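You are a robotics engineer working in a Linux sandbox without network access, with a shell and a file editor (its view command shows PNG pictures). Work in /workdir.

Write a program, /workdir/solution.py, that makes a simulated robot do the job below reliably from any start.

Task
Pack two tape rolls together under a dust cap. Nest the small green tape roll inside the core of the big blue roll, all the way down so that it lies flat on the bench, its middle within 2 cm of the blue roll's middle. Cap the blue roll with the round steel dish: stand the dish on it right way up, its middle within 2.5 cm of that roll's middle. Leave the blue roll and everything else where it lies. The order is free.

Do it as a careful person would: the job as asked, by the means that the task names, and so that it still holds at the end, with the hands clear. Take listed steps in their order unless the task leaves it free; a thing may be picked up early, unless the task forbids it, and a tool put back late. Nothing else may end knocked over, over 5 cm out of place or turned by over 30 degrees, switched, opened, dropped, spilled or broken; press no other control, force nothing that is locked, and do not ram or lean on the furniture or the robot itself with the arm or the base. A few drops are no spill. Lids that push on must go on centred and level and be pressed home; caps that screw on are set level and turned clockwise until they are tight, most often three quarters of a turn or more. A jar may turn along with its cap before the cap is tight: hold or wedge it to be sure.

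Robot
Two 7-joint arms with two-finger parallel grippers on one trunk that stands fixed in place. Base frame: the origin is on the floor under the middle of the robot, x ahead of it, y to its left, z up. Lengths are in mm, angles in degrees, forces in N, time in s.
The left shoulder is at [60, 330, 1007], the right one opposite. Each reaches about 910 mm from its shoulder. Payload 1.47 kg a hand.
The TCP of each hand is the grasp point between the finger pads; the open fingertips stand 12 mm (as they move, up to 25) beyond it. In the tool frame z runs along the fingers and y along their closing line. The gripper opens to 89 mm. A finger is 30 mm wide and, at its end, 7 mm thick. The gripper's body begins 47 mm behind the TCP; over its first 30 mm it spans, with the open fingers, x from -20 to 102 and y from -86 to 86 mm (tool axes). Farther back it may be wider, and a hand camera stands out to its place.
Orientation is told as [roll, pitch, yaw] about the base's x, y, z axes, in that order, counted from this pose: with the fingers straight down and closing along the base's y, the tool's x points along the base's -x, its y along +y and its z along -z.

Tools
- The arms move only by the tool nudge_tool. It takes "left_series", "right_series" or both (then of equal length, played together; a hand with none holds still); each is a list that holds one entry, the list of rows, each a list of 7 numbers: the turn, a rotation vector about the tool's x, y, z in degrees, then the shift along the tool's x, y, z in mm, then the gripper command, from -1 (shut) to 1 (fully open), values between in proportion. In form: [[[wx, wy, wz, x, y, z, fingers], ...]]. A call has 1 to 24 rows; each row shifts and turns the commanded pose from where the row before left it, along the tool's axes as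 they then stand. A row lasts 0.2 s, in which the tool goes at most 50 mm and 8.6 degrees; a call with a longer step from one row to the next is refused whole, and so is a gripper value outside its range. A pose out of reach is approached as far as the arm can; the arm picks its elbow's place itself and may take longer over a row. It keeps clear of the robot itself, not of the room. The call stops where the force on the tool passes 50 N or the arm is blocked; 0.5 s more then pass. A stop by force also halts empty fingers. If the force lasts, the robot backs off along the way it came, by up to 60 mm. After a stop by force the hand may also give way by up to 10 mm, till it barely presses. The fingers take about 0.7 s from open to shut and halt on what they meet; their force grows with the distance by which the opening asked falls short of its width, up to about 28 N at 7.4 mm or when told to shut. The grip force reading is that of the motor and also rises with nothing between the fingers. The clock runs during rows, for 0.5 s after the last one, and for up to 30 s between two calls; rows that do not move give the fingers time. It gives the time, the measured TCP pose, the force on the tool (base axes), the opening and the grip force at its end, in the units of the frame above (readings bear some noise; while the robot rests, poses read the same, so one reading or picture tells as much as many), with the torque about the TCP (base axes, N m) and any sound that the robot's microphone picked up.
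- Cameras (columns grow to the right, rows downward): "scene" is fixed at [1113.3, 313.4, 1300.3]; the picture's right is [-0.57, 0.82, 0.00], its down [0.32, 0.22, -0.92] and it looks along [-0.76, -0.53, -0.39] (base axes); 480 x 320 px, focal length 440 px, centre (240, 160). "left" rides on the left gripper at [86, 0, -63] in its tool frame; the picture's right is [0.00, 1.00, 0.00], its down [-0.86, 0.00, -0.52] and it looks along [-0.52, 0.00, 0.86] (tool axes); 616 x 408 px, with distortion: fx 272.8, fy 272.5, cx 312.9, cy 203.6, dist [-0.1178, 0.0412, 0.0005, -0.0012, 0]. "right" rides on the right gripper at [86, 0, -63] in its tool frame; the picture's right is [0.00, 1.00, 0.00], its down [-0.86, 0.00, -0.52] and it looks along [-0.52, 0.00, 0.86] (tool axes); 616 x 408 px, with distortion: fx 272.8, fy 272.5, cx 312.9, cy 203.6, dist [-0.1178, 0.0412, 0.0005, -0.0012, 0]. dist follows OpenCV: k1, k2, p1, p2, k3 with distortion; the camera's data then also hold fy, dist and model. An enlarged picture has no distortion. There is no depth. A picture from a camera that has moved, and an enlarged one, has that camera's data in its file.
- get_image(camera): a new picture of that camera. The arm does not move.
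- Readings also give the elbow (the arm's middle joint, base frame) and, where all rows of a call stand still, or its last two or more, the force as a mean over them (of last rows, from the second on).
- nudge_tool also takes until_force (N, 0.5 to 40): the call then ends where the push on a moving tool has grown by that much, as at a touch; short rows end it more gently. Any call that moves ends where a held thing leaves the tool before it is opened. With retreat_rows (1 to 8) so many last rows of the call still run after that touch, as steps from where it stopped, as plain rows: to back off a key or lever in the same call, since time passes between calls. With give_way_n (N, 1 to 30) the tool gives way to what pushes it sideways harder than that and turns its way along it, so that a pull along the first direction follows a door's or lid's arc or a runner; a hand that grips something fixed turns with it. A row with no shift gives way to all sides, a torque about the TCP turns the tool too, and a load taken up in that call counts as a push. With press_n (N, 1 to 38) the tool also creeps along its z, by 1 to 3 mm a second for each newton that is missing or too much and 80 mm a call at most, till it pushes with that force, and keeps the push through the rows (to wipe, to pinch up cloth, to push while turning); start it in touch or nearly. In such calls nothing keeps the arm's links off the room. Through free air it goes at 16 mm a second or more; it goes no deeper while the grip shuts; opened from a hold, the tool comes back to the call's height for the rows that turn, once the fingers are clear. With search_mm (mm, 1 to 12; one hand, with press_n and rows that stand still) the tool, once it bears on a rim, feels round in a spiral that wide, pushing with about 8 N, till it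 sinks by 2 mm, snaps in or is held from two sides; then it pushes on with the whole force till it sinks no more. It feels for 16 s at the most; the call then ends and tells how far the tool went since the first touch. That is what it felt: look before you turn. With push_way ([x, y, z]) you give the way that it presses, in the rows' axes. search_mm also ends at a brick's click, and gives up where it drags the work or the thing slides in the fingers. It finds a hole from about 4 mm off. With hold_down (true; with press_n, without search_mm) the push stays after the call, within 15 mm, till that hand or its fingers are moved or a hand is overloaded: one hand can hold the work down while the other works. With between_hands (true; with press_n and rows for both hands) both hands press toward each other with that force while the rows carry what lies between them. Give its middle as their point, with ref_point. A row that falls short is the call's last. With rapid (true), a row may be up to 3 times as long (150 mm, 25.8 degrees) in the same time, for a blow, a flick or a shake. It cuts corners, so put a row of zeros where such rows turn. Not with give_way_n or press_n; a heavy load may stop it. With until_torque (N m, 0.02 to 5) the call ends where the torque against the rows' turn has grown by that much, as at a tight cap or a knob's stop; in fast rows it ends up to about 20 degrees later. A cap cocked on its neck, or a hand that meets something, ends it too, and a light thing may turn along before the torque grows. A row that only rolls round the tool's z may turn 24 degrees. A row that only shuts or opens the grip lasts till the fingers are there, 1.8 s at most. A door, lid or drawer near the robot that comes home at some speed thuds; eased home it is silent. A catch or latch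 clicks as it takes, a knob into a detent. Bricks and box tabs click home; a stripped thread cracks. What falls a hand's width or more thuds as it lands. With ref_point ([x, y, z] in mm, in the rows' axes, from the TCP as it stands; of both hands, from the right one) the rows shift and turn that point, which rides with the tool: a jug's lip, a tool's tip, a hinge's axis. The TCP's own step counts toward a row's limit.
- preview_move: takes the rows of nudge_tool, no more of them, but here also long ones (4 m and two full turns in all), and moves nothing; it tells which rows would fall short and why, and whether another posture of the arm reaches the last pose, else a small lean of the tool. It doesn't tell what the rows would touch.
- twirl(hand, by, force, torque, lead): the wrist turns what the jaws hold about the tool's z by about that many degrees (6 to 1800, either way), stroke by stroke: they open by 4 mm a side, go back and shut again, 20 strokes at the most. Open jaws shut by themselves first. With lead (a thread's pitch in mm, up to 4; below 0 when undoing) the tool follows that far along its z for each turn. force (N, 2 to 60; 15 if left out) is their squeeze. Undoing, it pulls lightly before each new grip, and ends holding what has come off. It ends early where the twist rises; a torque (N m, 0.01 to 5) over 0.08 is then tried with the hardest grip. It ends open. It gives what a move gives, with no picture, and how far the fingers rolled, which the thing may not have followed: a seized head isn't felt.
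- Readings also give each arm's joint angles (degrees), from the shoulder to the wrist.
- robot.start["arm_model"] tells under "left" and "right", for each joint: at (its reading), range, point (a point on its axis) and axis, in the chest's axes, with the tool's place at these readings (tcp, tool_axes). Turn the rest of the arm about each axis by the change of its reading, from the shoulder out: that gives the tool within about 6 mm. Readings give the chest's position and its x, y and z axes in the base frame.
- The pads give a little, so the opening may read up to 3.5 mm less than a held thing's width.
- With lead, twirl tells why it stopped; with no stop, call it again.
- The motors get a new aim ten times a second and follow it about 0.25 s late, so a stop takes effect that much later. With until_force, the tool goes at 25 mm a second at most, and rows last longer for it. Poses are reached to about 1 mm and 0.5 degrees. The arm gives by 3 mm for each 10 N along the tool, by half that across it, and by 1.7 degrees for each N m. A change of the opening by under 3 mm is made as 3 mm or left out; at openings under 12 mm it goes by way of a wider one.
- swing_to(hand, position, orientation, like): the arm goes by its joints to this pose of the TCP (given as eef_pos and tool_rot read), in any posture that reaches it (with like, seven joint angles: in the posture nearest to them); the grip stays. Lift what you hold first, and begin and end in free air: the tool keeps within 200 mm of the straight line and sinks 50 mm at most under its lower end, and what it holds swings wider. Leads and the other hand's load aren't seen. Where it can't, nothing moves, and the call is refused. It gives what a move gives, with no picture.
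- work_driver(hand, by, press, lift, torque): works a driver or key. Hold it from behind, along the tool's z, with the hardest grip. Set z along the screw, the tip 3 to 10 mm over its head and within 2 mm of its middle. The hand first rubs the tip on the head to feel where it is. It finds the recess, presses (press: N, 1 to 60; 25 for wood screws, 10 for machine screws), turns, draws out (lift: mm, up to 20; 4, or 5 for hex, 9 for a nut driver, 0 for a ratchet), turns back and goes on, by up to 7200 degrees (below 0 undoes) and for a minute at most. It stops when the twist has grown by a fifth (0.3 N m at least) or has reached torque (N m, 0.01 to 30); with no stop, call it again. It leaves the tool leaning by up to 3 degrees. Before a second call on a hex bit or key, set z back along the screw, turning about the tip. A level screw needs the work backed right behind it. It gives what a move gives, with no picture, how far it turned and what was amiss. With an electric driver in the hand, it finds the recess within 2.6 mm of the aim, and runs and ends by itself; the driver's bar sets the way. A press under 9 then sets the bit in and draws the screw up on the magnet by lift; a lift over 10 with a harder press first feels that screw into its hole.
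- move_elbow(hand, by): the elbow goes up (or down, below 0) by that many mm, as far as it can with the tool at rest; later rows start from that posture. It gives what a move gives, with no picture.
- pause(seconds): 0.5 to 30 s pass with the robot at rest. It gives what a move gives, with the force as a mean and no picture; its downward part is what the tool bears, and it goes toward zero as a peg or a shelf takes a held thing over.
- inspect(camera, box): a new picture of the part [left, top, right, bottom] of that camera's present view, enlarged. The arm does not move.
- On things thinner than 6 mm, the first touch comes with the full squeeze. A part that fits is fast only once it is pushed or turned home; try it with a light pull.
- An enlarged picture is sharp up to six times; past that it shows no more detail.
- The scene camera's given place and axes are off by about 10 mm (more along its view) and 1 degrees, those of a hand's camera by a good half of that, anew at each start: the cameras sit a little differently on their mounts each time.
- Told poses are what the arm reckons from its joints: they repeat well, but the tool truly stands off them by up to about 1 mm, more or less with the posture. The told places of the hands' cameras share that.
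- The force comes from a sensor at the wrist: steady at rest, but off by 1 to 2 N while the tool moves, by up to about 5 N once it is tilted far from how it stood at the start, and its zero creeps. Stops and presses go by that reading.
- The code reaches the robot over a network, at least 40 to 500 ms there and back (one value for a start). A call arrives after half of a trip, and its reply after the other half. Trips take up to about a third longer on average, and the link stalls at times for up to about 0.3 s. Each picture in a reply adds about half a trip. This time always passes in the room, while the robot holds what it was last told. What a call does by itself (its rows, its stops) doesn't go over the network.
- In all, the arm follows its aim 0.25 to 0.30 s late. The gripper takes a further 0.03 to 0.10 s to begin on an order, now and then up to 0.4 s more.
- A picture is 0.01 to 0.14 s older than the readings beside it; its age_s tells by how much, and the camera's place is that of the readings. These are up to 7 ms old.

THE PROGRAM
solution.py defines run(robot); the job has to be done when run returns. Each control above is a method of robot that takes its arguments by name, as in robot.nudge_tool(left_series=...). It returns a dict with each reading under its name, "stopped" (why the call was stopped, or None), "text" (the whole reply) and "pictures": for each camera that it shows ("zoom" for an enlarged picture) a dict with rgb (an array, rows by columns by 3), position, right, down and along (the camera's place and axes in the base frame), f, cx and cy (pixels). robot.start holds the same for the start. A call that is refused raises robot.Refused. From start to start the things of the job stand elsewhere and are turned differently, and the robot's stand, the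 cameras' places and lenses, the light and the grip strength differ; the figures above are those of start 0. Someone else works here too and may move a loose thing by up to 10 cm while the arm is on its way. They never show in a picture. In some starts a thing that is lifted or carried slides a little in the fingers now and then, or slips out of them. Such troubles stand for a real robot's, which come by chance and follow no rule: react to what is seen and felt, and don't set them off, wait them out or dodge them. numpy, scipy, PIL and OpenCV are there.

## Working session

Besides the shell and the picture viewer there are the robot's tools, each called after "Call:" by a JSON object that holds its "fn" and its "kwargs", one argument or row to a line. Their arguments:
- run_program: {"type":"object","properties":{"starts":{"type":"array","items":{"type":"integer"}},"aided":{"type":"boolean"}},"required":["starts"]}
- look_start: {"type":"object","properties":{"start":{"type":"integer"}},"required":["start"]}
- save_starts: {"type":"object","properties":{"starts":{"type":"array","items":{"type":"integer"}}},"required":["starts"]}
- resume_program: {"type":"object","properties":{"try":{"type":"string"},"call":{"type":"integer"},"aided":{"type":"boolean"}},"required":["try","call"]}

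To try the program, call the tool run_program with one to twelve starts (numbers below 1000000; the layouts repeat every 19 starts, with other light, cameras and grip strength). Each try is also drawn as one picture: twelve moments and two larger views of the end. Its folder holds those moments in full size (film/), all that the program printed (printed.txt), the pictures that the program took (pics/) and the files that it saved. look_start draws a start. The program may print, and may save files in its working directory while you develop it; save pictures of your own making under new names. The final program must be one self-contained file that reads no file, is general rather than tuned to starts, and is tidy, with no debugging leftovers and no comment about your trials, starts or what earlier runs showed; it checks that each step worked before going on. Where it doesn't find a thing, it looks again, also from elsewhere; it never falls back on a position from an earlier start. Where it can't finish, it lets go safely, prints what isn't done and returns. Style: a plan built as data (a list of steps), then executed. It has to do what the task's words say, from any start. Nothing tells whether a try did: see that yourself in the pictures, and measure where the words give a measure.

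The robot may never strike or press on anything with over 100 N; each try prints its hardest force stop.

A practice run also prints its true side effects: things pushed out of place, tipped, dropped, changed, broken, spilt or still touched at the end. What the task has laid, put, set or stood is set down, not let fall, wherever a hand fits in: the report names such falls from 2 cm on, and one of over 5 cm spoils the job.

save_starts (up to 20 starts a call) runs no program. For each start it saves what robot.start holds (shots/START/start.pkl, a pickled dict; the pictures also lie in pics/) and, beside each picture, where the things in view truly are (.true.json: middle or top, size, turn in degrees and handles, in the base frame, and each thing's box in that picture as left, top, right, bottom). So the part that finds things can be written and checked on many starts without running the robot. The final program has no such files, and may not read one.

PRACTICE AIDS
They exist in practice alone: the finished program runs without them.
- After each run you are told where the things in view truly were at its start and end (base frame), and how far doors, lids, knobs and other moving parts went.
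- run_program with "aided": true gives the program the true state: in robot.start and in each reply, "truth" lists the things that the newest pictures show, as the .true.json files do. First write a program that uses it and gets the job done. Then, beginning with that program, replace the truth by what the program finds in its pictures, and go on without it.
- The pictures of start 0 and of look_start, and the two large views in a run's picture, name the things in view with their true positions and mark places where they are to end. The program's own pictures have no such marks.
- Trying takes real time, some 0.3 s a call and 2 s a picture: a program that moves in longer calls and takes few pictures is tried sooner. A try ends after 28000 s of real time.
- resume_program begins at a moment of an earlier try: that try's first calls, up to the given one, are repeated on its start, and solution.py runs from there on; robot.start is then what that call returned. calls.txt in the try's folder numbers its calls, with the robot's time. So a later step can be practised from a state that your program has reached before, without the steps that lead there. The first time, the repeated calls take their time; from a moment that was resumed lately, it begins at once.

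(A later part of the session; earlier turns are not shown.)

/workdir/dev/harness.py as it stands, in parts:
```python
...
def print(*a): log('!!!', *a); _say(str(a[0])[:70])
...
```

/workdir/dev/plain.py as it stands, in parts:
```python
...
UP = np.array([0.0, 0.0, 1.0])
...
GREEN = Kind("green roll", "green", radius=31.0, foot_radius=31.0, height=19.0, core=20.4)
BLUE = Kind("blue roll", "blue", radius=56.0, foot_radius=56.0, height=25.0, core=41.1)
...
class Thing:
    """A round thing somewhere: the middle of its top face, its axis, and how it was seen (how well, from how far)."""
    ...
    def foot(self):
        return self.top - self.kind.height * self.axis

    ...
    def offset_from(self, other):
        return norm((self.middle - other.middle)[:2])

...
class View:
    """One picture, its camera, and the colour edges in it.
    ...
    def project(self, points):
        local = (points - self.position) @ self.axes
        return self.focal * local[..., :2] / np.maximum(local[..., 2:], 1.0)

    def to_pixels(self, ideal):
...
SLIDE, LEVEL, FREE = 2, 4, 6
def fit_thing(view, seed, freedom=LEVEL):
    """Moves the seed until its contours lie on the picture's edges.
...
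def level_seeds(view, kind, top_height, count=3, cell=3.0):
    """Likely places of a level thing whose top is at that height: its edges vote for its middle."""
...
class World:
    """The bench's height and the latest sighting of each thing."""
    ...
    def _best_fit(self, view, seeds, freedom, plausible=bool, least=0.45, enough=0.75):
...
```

Call:
{"fn": "run_program", "kwargs": {
  "starts": [100,101,102,103,104,105,106,107,108,109]
}}

```text
start 100: the program ran to its end; ended at 114 s after 88 calls; force stops 0; side effects: none; picture: runs/030_start100/film.png
truly, at the start (base frame, mm): insulating tape middle [561.0, -284.0, 869.0], turned -113.0 degrees; bench front top [620.0, 225.0, 860.0], turned -90.0 degrees; parts dish middle [604.0, 192.0, 881.0], turned -103.0 degrees; masking tape middle [682.0, -10.0, 872.0], turned -90.0 degrees; insulating tape middle [660.0, -328.0, 869.0], turned -90.0 degrees
truly, at the end (base frame, mm): insulating tape middle [681.0, -9.0, 869.0], turned -108.0 degrees; bench front top [620.0, 225.0, 860.0], turned -90.0 degrees; parts dish middle [681.0, -11.0, 906.0], turned -102.0 degrees; masking tape middle [682.0, -10.0, 872.0], turned -90.0 degrees; insulating tape middle [660.0, -328.0, 869.0], turned -90.0 degrees; vice screw bar middle [425.0, -830.0, 906.0], turned to 0.0 degrees (shut 0.0, open -200.0); vice jaw middle [499.0, -830.0, 930.0], slid to 0.0 (shut 0.0, open 80.0)
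truly, parts that move: servo horn turns from -62 (shut) to 62 (open) degrees: 20 at the start, 20 to 20 on the way, 20 at the end; aileron trim knob turns from -90 (shut) to 90 (open) degrees: -0 at the start, -0 to -0 on the way, -0 at the end; aileron stick turns from 0 (shut) to 25 (open) degrees: 0 at the start, 0 to 0 on the way, 0 at the end; transmitter switch turns from -12 (shut) to 12 (open) degrees: -12 at the start, -12 to -12 on the way, -12 at the end; tester knob turns from -120 (shut) to 120 (open) degrees: -0 at the start, -0 to -0 on the way, -0 at the end; tester switch turns from -12 (shut) to 12 (open) degrees: -12 at the start, -12 to -12 on the way, -12 at the end; bench scale tare button slides from 0 (shut) to 2 (open) mm: -0 at the start, -0 to -0 on the way, -0 at the end; flap lever turns from -25 (shut) to 25 (open) degrees: -25 at the start, -25 to -25 on the way, -25 at the end
Setback: the move was stopped: stopped in row 10 (right hand): the held thing left the tool; the commanded pose is now the measured one.

start 101: the program ran to its end; ended at 65 s after 65 calls; force stops 0; side effects: none; picture: runs/030_start101/film.png
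truly, at the start (base frame, mm): insulating tape middle [559.0, -114.0, 869.0], turned 25.0 degrees; bench front top [620.0, 175.0, 860.0], turned -90.0 degrees; parts dish middle [593.0, 388.0, 881.0], turned -70.0 degrees; masking tape middle [531.0, 31.0, 872.0], turned -90.0 degrees; insulating tape middle [660.0, -133.0, 869.0], turned -90.0 degrees
truly, at the end (base frame, mm): bench front top [620.0, 175.0, 860.0], turned -90.0 degrees; parts dish middle [531.0, 31.0, 906.0], turned -74.0 degrees; masking tape middle [532.0, 33.0, 872.0], turned -90.0 degrees
truly, parts that move: transmitter switch turns from -12 (shut) to 12 (open) degrees: -12 at the start, -12 to -12 on the way, -12 at the end; aileron trim knob turns from -90 (shut) to 90 (open) degrees: -0 at the start, -0 to -0 on the way, -0 at the end; flap lever turns from -25 (shut) to 25 (open) degrees: -25 at the start, -25 to -25 on the way, -25 at the end; aileron stick turns from 0 (shut) to 25 (open) degrees: 0 at the start, 0 to 0 on the way, 0 at the end; servo horn turns from -62 (shut) to 62 (open) degrees: 20 at the start, 20 to 20 on the way, 20 at the end; tester switch turns from -12 (shut) to 12 (open) degrees: -12 at the start, -12 to -12 on the way, -12 at the end; tester knob turns from -120 (shut) to 120 (open) degrees: -0 at the start, -0 to -0 on the way, -0 at the end

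start 102: the program ran to its end; ended at 70 s after 64 calls; force stops 0; side effects: none; picture: runs/030_start102/film.png
truly, at the start (base frame, mm): insulating tape middle [481.0, -263.0, 869.0], turned -115.0 degrees; bench front top [570.0, 225.0, 860.0], turned -90.0 degrees; parts dish middle [505.0, 292.0, 881.0], turned -177.0 degrees; masking tape middle [600.0, 12.0, 872.0], turned -90.0 degrees; insulating tape middle [610.0, -213.0, 869.0], turned -90.0 degrees
truly, at the end (base frame, mm): bench front top [570.0, 225.0, 860.0], turned -90.0 degrees; parts dish middle [599.0, 13.0, 906.0], turned -176.0 degrees; masking tape middle [600.0, 13.0, 872.0], turned -90.0 degrees; vice jaw middle [449.0, -830.0, 930.0], slid to 0.0 (shut 0.0, open 80.0); vice screw bar middle [375.0, -830.0, 906.0], turned to 0.0 degrees (shut 0.0, open -200.0); insulating tape middle [610.0, -213.0, 869.0], turned -90.0 degrees; bench scale tare button middle [739.0, -570.0, 879.0], slid to -0.0 (shut 0.0, open 2.0)
truly, parts that move: servo horn turns from -62 (shut) to 62 (open) degrees: 20 at the start, 20 to 20 on the way, 20 at the end; aileron trim knob turns from -90 (shut) to 90 (open) degrees: -0 at the start, -0 to -0 on the way, -0 at the end; transmitter switch turns from -12 (shut) to 12 (open) degrees: -12 at the start, -12 to -12 on the way, -12 at the end; aileron stick turns from 0 (shut) to 25 (open) degrees: 0 at the start, 0 to 0 on the way, 0 at the end; tester switch turns from -12 (shut) to 12 (open) degrees: -12 at the start, -12 to -12 on the way, -12 at the end; tester knob turns from -120 (shut) to 120 (open) degrees: -0 at the start, -0 to -0 on the way, -0 at the end; flap lever turns from -25 (shut) to 25 (open) degrees: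 -25 at the start, -25 to -25 on the way, -25 at the end; bench scale tare button slides from 0 (shut) to 2 (open) mm: -0 at the start, -0 to -0 on the way, -0 at the end

start 103: the program ran to its end; ended at 73 s after 65 calls; force stops 0; side effects: none; picture: runs/030_start103/film.png
truly, at the start (base frame, mm): insulating tape middle [538.0, -252.0, 869.0], turned 103.0 degrees; bench front top [520.0, 175.0, 860.0], turned -90.0 degrees; parts dish middle [509.0, 141.0, 881.0], turned -64.0 degrees; masking tape middle [446.0, -71.0, 872.0], turned -90.0 degrees; insulating tape middle [452.0, -300.0, 869.0], turned -90.0 degrees
truly, at the end (base frame, mm): bench front top [520.0, 175.0, 860.0], turned -90.0 degrees; parts dish middle [445.0, -71.0, 906.0], turned -63.0 degrees; masking tape middle [446.0, -71.0, 872.0], turned -90.0 degrees; insulating tape middle [452.0, -300.0, 869.0], turned -90.0 degrees; battery plug middle [716.0, 376.0, 894.0], turned -90.0 degrees; servo horn middle [719.0, -362.0, 901.0], turned to 20.0 degrees (shut -62.0, open 62.0); flight battery middle [716.0, 412.0, 876.0], turned -90.0 degrees; test servo lead middle [714.0, -432.0, 861.0]; black test servo middle [715.0, -350.0, 879.0], turned -90.0 degrees; vice jaw middle [399.0, -880.0, 930.0], slid to 0.0 (shut 0.0, open 80.0)
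truly, parts that move: aileron trim knob turns from -90 (shut) to 90 (open) degrees: -0 at the start, -0 to -0 on the way, -0 at the end; servo horn turns from -62 (shut) to 62 (open) degrees: 20 at the start, 20 to 20 on the way, 20 at the end; transmitter switch turns from -12 (shut) to 12 (open) degrees: -12 at the start, -12 to -12 on the way, -12 at the end; aileron stick turns from 0 (shut) to 25 (open) degrees: 0 at the start, 0 to 0 on the way, 0 at the end; flap lever turns from -25 (shut) to 25 (open) degrees: -25 at the start, -25 to -25 on the way, -25 at the end; tester switch turns from -12 (shut) to 12 (open) degrees: -12 at the start, -12 to -12 on the way, -12 at the end; tester knob turns from -120 (shut) to 120 (open) degrees: -0 at the start, -0 to -0 on the way, -0 at the end; vice jaw slides from 0 (shut) to 80 (open) mm: 0 at the start, 0 to 0 on the way, 0 at the end

start 104: the program ran to its end; ended at 84 s after 66 calls; force stops 0; side effects: none; picture: runs/030_start104/film.png
truly, at the start (base frame, mm): insulating tape middle [666.0, 177.0, 869.0], turned -11.0 degrees; bench front top [570.0, 225.0, 860.0], turned -90.0 degrees; parts dish middle [625.0, 463.0, 881.0], turned -84.0 degrees; masking tape middle [525.0, 291.0, 872.0], turned -90.0 degrees; bench scale tare button middle [739.0, -570.0, 879.0], slid to -0.0 (shut 0.0, open 2.0); test servo lead middle [764.0, -382.0, 861.0]; servo horn middle [769.0, -312.0, 901.0], turned to 20.0 degrees (shut -62.0, open 62.0); black test servo middle [765.0, -300.0, 879.0], turned -90.0 degrees; flux brush middle [738.0, -665.0, 864.0], turned 90.0 degrees; bench scale middle [825.0, -515.0, 869.0], turned -90.0 degrees; test servo plug middle [833.0, -375.0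, 861.0], turned -37.0 degrees; green splitter board middle [800.0, -660.0, 867.0], turned -90.0 degrees; tester knob middle [873.0, -302.0, 894.0], turned to -0.0 degrees (shut -120.0, open 120.0); tester switch middle [873.0, -271.0, 889.0], turned to -12.0 degrees (shut -12.0, open 12.0); soldering iron middle [827.0, -760.0, 903.0], turned -90.0 degrees; servo tester middle [880.0, -300.0, 877.0], turned -90.0 degrees
truly, at the end (base frame, mm): bench front top [570.0, 225.0, 860.0], turned -90.0 degrees; parts dish middle [525.0, 291.0, 906.0], turned -100.0 degrees; masking tape middle [525.0, 291.0, 872.0], turned -90.0 degrees; vice jaw middle [449.0, -830.0, 930.0], slid to 0.0 (shut 0.0, open 80.0)
truly, parts that move: bench scale tare button slides from 0 (shut) to 2 (open) mm: -0 at the start, -0 to -0 on the way, -0 at the end; servo horn turns from -62 (shut) to 62 (open) degrees: 20 at the start, 20 to 20 on the way, 20 at the end; tester knob turns from -120 (shut) to 120 (open) degrees: -0 at the start, -0 to -0 on the way, -0 at the end; tester switch turns from -12 (shut) to 12 (open) degrees: -12 at the start, -12 to -12 on the way, -12 at the end; transmitter switch turns from -12 (shut) to 12 (open) degrees: -12 at the start, -12 to -12 on the way, -12 at the end; flap lever turns from -25 (shut) to 25 (open) degrees: -25 at the start, -25 to -25 on the way, -25 at the end; tweezers prong turns from 0 (shut) to 5 (open) degrees: -0 at the start, -0 to -0 on the way, -0 at the end; vice jaw slides from 0 (shut) to 80 (open) mm: 0 at the start, 0 to 0 on the way, 0 at the end

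start 105: the program ran to its end; ended at 59 s after 65 calls; force stops 0; side effects: none; picture: runs/030_start105/film.png
truly, at the start (base frame, mm): insulating tape middle [561.0, -147.0, 869.0], turned -90.0 degrees; bench front top [520.0, 175.0, 860.0], turned -90.0 degrees; parts dish middle [536.0, 78.0, 881.0], turned 129.0 degrees; masking tape middle [430.0, -104.0, 872.0], turned -90.0 degrees; insulating tape middle [560.0, -332.0, 869.0], turned -90.0 degrees; transmitter switch middle [729.0, -95.0, 905.0], turned to -12.0 degrees (shut -12.0, open 12.0)
truly, at the end (base frame, mm): bench front top [520.0, 175.0, 860.0], turned -90.0 degrees; parts dish middle [429.0, -102.0, 906.0], turned 116.0 degrees; masking tape middle [430.0, -104.0, 872.0], turned -90.0 degrees; insulating tape middle [560.0, -332.0, 869.0], turned -90.0 degrees; servo horn middle [719.0, -362.0, 901.0], turned to 20.0 degrees (shut -62.0, open 62.0); test servo lead middle [714.0, -432.0, 861.0]; black test servo middle [715.0, -350.0, 879.0], turned -90.0 degrees; vice jaw middle [399.0, -880.0, 930.0], slid to 0.0 (shut 0.0, open 80.0)
truly, parts that move: transmitter switch turns from -12 (shut) to 12 (open) degrees: -12 at the start, -12 to -12 on the way, -12 at the end; aileron trim knob turns from -90 (shut) to 90 (open) degrees: -0 at the start, -0 to -0 on the way, -0 at the end; flap lever turns from -25 (shut) to 25 (open) degrees: -25 at the start, -25 to -25 on the way, -25 at the end; aileron stick turns from 0 (shut) to 25 (open) degrees: 0 at the start, 0 to 0 on the way, 0 at the end; servo horn turns from -62 (shut) to 62 (open) degrees: 20 at the start, 20 to 20 on the way, 20 at the end; tester switch turns from -12 (shut) to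 12 (open) degrees: -12 at the start, -12 to -12 on the way, -12 at the end; tester knob turns from -120 (shut) to 120 (open) degrees: -0 at the start, -0 to -0 on the way, -0 at the end; vice jaw slides from 0 (shut) to 80 (open) mm: 0 at the start, 0 to 0 on the way, 0 at the end

start 106: the program ran to its end; ended at 70 s after 62 calls; force stops 0; side effects: none; picture: runs/030_start106/film.png
truly, at the start (base frame, mm): insulating tape middle [481.0, -154.0, 869.0], turned -17.0 degrees; bench front top [570.0, 125.0, 860.0], turned -90.0 degrees; parts dish middle [505.0, 75.0, 881.0], turned 93.0 degrees; masking tape middle [651.0, 48.0, 872.0], turned -90.0 degrees; insulating tape middle [610.0, -278.0, 869.0], turned -90.0 degrees
truly, at the end (base frame, mm): bench front top [570.0, 125.0, 860.0], turned -90.0 degrees; parts dish middle [652.0, 46.0, 906.0], turned 95.0 degrees; masking tape middle [652.0, 47.0, 872.0], turned -90.0 degrees; insulating tape middle [610.0, -278.0, 869.0], turned -90.0 degrees
truly, parts that move: transmitter switch turns from -12 (shut) to 12 (open) degrees: -12 at the start, -12 to -12 on the way, -12 at the end; aileron trim knob turns from -90 (shut) to 90 (open) degrees: -0 at the start, -0 to -0 on the way, -0 at the end; flap lever turns from -25 (shut) to 25 (open) degrees: -25 at the start, -25 to -25 on the way, -25 at the end; aileron stick turns from 0 (shut) to 25 (open) degrees: 0 at the start, 0 to 0 on the way, 0 at the end; servo horn turns from -62 (shut) to 62 (open) degrees: 20 at the start, 20 to 20 on the way, 20 at the end; tester switch turns from -12 (shut) to 12 (open) degrees: -12 at the start, -12 to -12 on the way, -12 at the end

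start 107: the program ran to its end; ended at 102 s after 94 calls; force stops 0; side effects: none; picture: runs/030_start107/film.png
truly, at the start (base frame, mm): insulating tape middle [472.0, -135.0, 869.0], turned 98.0 degrees; bench front top [520.0, 125.0, 860.0], turned -90.0 degrees; parts dish middle [484.0, 383.0, 881.0], turned 25.0 degrees; masking tape middle [434.0, -14.0, 872.0], turned -90.0 degrees; insulating tape middle [560.0, -164.0, 869.0], turned -90.0 degrees; battery plug middle [716.0, 326.0, 894.0], turned -90.0 degrees; flight battery middle [716.0, 362.0, 876.0], turned -90.0 degrees; black battery lead middle [748.0, 216.0, 871.0]; red battery lead middle [751.0, 223.0, 871.0]; transmitter switch middle [729.0, -145.0, 905.0], turned to -12.0 degrees (shut -12.0, open 12.0); flight controller middle [763.0, 212.0, 869.0], turned 46.0 degrees; yellow data tail middle [785.0, 186.0, 895.0]; teal data tail middle [785.0, 184.0, 893.0]; aileron trim knob middle [732.0, -255.0, 910.0], turned to -0.0 degrees (shut -90.0, open 90.0); long black supply lead middle [754.0, 370.0, 863.0]; long red supply lead middle [756.0, 365.0, 863.0]
truly, at the end (base frame, mm): insulating tape middle [435.0, -14.0, 869.0], turned 96.0 degrees; bench front top [520.0, 125.0, 860.0], turned -90.0 degrees; parts dish middle [435.0, -14.0, 906.0], turned 22.0 degrees; masking tape middle [436.0, -16.0, 872.0], turned -90.0 degrees; servo horn middle [719.0, -412.0, 901.0], turned to 20.0 degrees (shut -62.0, open 62.0); black test servo middle [715.0, -400.0, 879.0], turned -90.0 degrees; test servo lead middle [714.0, -482.0, 861.0]; battery plug middle [716.0, 326.0, 894.0], turned -90.0 degrees; flight battery middle [716.0, 362.0, 876.0], turned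 -90.0 degrees; bench scale tare button middle [689.0, -670.0, 879.0], slid to -0.0 (shut 0.0, open 2.0); insulating tape middle [560.0, -164.0, 869.0], turned -90.0 degrees
truly, parts that move: transmitter switch turns from -12 (shut) to 12 (open) degrees: -12 at the start, -12 to -12 on the way, -12 at the end; aileron trim knob turns from -90 (shut) to 90 (open) degrees: -0 at the start, -0 to -0 on the way, -0 at the end; flap lever turns from -25 (shut) to 25 (open) degrees: -25 at the start, -25 to -25 on the way, -25 at the end; aileron stick turns from 0 (shut) to 25 (open) degrees: 0 at the start, 0 to 0 on the way, 0 at the end; bench scale tare button slides from 0 (shut) to 2 (open) mm: -0 at the start, -0 to -0 on the way, -0 at the end; servo horn turns from -62 (shut) to 62 (open) degrees: 20 at the start, 20 to 20 on the way, 20 at the end; tester switch turns from -12 (shut) to 12 (open) degrees: -12 at the start, -12 to -12 on the way, -12 at the end; tweezers prong turns from 0 (shut) to 5 (open) degrees: -0 at the start, -0 to -0 on the way, -0 at the end
Setback: the dish has slid in the fingers.

start 108: the program ran to its end; ended at 78 s after 65 calls; force stops 0; side effects: none; picture: runs/030_start108/film.png
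truly, at the start (base frame, mm): insulating tape middle [572.0, -192.0, 869.0], turned -50.0 degrees; bench front top [620.0, 175.0, 860.0], turned -90.0 degrees; parts dish middle [645.0, 335.0, 881.0], turned -38.0 degrees; masking tape middle [559.0, -28.0, 872.0], turned -90.0 degrees; insulating tape middle [660.0, -155.0, 869.0], turned -90.0 degrees
truly, at the end (base frame, mm): bench front top [620.0, 175.0, 860.0], turned -90.0 degrees; parts dish middle [557.0, -31.0, 906.0], turned -37.0 degrees; masking tape middle [557.0, -30.0, 872.0], turned -90.0 degrees
truly, parts that move: aileron trim knob turns from -90 (shut) to 90 (open) degrees: -0 at the start, -0 to -0 on the way, -0 at the end; transmitter switch turns from -12 (shut) to 12 (open) degrees: -12 at the start, -12 to -12 on the way, -12 at the end; servo horn turns from -62 (shut) to 62 (open) degrees: 20 at the start, 20 to 20 on the way, 20 at the end; aileron stick turns from 0 (shut) to 25 (open) degrees: 0 at the start, 0 to 0 on the way, 0 at the end; flap lever turns from -25 (shut) to 25 (open) degrees: -25 at the start, -25 to -25 on the way, -25 at the end; tester switch turns from -12 (shut) to 12 (open) degrees: -12 at the start, -12 to -12 on the way, -12 at the end; tester knob turns from -120 (shut) to 120 (open) degrees: -0 at the start, -0 to -0 on the way, -0 at the end

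start 109: the program ran to its end; ended at 118 s after 78 calls; force stops 0; side effects: none; picture: runs/030_start109/film.png
truly, at the start (base frame, mm): insulating tape middle [683.0, -353.0, 869.0], turned 154.0 degrees; bench front top [570.0, 175.0, 860.0], turned -90.0 degrees; parts dish middle [573.0, 319.0, 881.0], turned -137.0 degrees; masking tape middle [504.0, -14.0, 872.0], turned -90.0 degrees; vice jaw middle [449.0, -880.0, 930.0], slid to 0.0 (shut 0.0, open 80.0); vice screw bar middle [375.0, -880.0, 906.0], turned to 0.0 degrees (shut 0.0, open -200.0)
truly, at the end (base frame, mm): insulating tape middle [503.0, -16.0, 869.0], turned 156.0 degrees; bench front top [570.0, 175.0, 860.0], turned -90.0 degrees; parts dish middle [503.0, -15.0, 906.0], turned -136.0 degrees; masking tape middle [505.0, -13.0, 872.0], turned -90.0 degrees; insulating tape middle [566.0, -300.0, 869.0], turned -90.0 degrees
truly, parts that move: vice jaw slides from 0 (shut) to 80 (open) mm: 0 at the start, 0 to 0 on the way, 0 at the end; vice screw bar turns from 0 (shut) to -200 (open) degrees: 0 at the start, 0 to 0 on the way, 0 at the end; servo horn turns from -62 (shut) to 62 (open) degrees: 20 at the start, 20 to 20 on the way, 20 at the end; aileron trim knob turns from -90 (shut) to 90 (open) degrees: -0 at the start, -0 to -0 on the way, -0 at the end; aileron stick turns from 0 (shut) to 25 (open) degrees: 0 at the start, 0 to 0 on the way, 0 at the end; tester knob turns from -120 (shut) to 120 (open) degrees: -0 at the start, -0 to -0 on the way, -0 at the end; tester switch turns from -12 (shut) to 12 (open) degrees: -12 at the start, -12 to -12 on the way, -12 at the end; transmitter switch turns from -12 (shut) to 12 (open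) degrees: -12 at the start, -12 to -12 on the way, -12 at the end
Setback: the dish has been moved.
```

```bash
cd /workdir; grep -n "log(\|truth\|pickle" solution.py | cut -c1-120; ls runs/030_start101 runs/030_start101/pics | head -70; head -40 runs/030_start101/calls.txt | cut -c1-150; cat runs/030_start101/printed.txt
```

```text
177:        logs = np.log(rgb + 4.0)
184:        logs = np.log(rgb[::4, ::4].reshape(-1, 3) + 4.0)
186:        wood = (np.abs(hue - BENCH_HUE).max(axis=1) < 0.2) & (logs[:, 1] > math.log(45.0))
254:        fine, coarse = (cv2.GaussianBlur(np.log(view.brightness + 20.0), (0, 0), blur) for blur in (1.0, 4.0))
runs/030_start101:
calls.txt
film
film.png
pics
printed.txt
solution.py

runs/030_start101/pics:
000_left.json
000_left.png
000_right.json
000_right.png
000_scene.json
000_scene.png
001_left.json
001_left.png
002_right.json
002_right.png
003_scene.json
003_scene.png
008_right.json
008_right.png
010_right.json
010_right.png
014_right.json
014_right.png
016_right.json
016_right.png
018_right.json
018_right.png
021_right.json
021_right.png
023_right.json
023_right.png
025_right.json
025_right.png
027_right.json
027_right.png
029_right.json
029_right.png
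030_right.json
030_right.png
033_right.json
033_right.png
036_right.json
036_right.png
042_left.json
042_left.png
045_left.json
045_left.png
047_left.json
047_left.png
049_left.json
049_left.png
052_left.json
052_left.png
054_left.json
054_left.png
056_left.json
056_left.png
059_left.json
059_left.png
061_left.json
061_left.png
063_left.json
063_left.png
065_left.json
065_left.png
066_left.json
1 0.1 s get_image
2 0.3 s get_image
3 0.6 s get_image
4 4.5 s swing_to
5 5.9 s swing_to
6 7.1 s nudge_tool
7 7.2 s get_image
8 9.2 s nudge_tool
9 9.3 s get_image
10 12.4 s nudge_tool
11 13.3 s nudge_tool
12 13.4 s get_image
13 14.8 s nudge_tool
14 14.9 s get_image
15 16.1 s nudge_tool
16 16.2 s get_image
17 17.4 s nudge_tool
18 17.5 s get_image
19 18.6 s nudge_tool
20 18.6 s get_image
21 19.7 s nudge_tool
22 19.8 s get_image
23 20.9 s nudge_tool
24 20.9 s get_image
25 22.0 s nudge_tool
26 22.1 s get_image
27 22.2 s get_image
28 24.1 s nudge_tool
29 24.1 s get_image
30 25.4 s nudge_tool
31 26.6 s nudge_tool
32 26.6 s get_image
33 28.1 s nudge_tool
34 30.8 s swing_to
35 33.1 s swing_to
36 35.4 s nudge_tool
37 35.5 s get_image
38 37.6 s nudge_tool
39 37.7 s get_image
40 40.5 s nudge_tool
```

View /workdir/runs/030_start101/film.png

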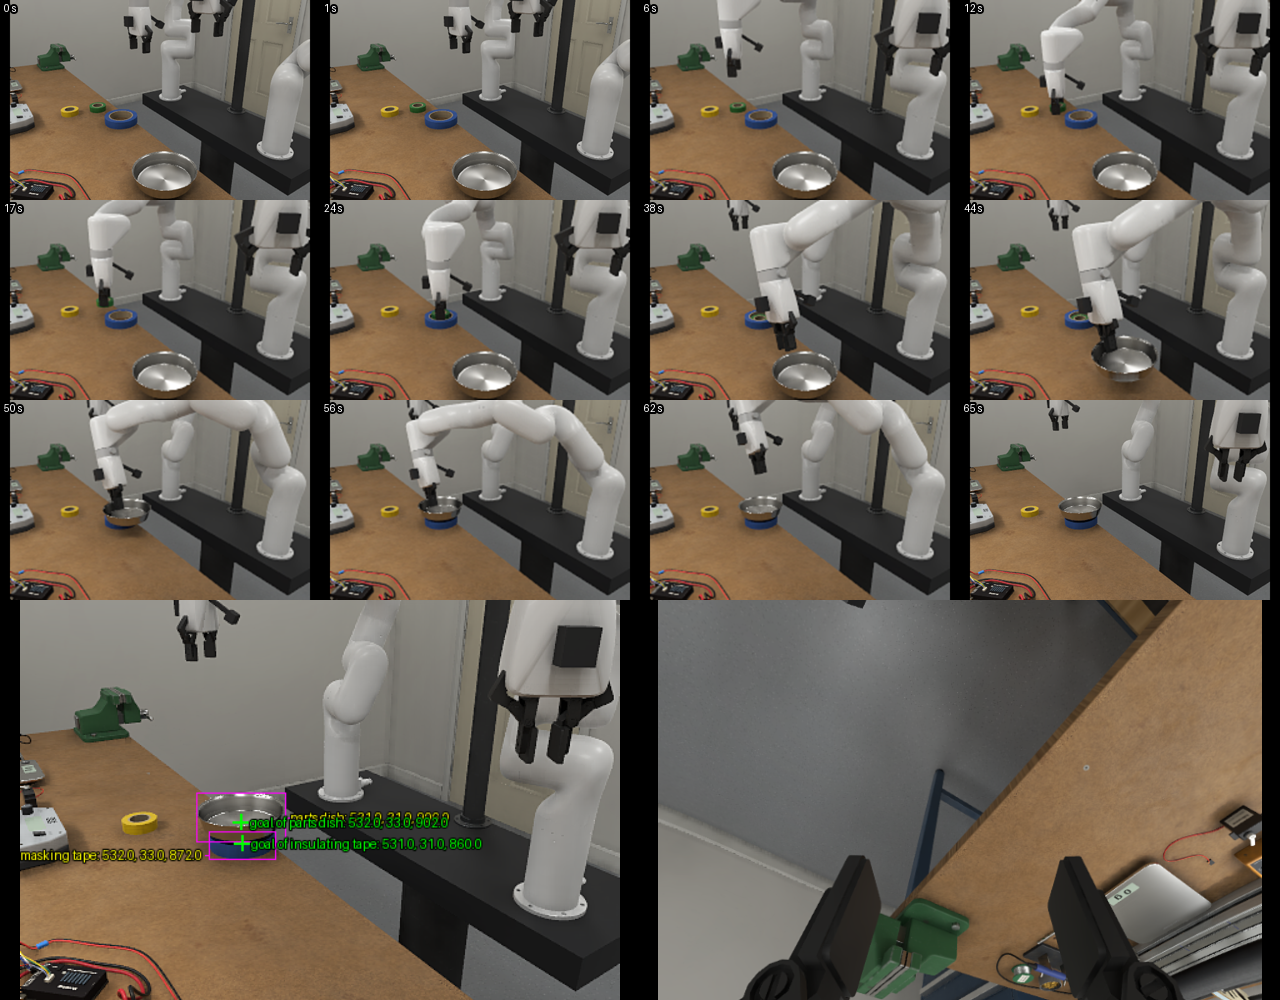

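```bash
cd /workdir; cat runs/030_start101/pics/036_right.json | head -c 600; echo; cat > dev/nest.py <<'E'
exec(open('/workdir/dev/lib.py').read())
from PIL import Image, ImageDraw
tiles=[]
for run in sorted(sum([glob.glob(f'/workdir/runs/{a}_start*') for a in sys.argv[1:]],[])):
    best=None
    for f in sorted(glob.glob(run+'/pics/*.png')):
        if 'scene' in f: continue
        pic=json.load(open(f[:-4]+'.json')); pic['rgb']=np.array(Image.open(f).convert('RGB'))
        if pic['position'][2]>1080: continue
        v=View(pic); w=World(); w.bench=860
        b=w._best_fit(v,level_seeds(v,BLUE,885,2),LEVEL,least=0.6)
        if not b: continue
        g=fit_thing(v,Thing(GREEN,b.foot+19*UP),FREE)
        if g.support>0.6 and g.foot[2]-b.foot[2]<8 and (best is None or g.support>best[2].support): best=(f,v,g,b,pic)
    if not best: print(run,'NONE'); continue
    f,v,g,b,pic=best
    print(run[-12:],f[-13:],f'offset {g.offset_from(b):.1f} foot above blue foot {g.foot[2]-b.foot[2]:.1f} tilt {g.tilt:.1f} sup {g.support:.2f}')
    c=v.to_pixels(v.project(b.top)); im=Image.fromarray(pic['rgb']).crop((c[0]-130,c[1]-110,c[0]+130,c[1]+130)); ImageDraw.Draw(im).text((3,3),run[-8:]); tiles.append(im)
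im=Image.new('RGB',(260*5,240*((len(tiles)+4)//5)))
for k,t in enumerate(tiles): im.paste(t,(k%5*260,k//5*240))
im.save('/tmp/g.png')
E
python3 dev/nest.py 030
```

```text
{"position": [455.9, 76.0, 995.8], "right": [0.5018, 0.8649, 0.0028], "down": [0.7387, -0.4303, 0.5188], "along": [0.45, -0.2583, -0.8549], "f": 272.8, "cx": 312.9, "cy": 203.6, "fy": 272.5, "dist": [-0.1178, 0.0412, 0.0005, -0.0012, 0], "model": "radial", "age_s": 0.033}
030_start100 068_right.png offset 2.7 foot above blue foot 2.0 tilt 1.6 sup 0.81
030_start101 /056_left.png offset 6.9 foot above blue foot 1.2 tilt 1.8 sup 0.83
030_start102 038_right.png offset 3.4 foot above blue foot 1.9 tilt 1.0 sup 0.82
030_start103 /055_left.png offset 1.0 foot above blue foot 1.9 tilt 1.1 sup 0.82
030_start104 /038_left.png offset 6.2 foot above blue foot 1.3 tilt 1.3 sup 0.81
030_start105 036_right.png offset 0.9 foot above blue foot 1.2 tilt 1.3 sup 0.81
030_start106 /037_left.png offset 0.9 foot above blue foot 1.7 tilt 1.4 sup 0.83
030_start107 /054_left.png offset 1.0 foot above blue foot 2.1 tilt 0.9 sup 0.83
030_start108 038_right.png offset 6.5 foot above blue foot 1.0 tilt 1.6 sup 0.82
030_start109 039_right.png offset 1.4 foot above blue foot 0.7 tilt 1.5 sup 0.83
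```

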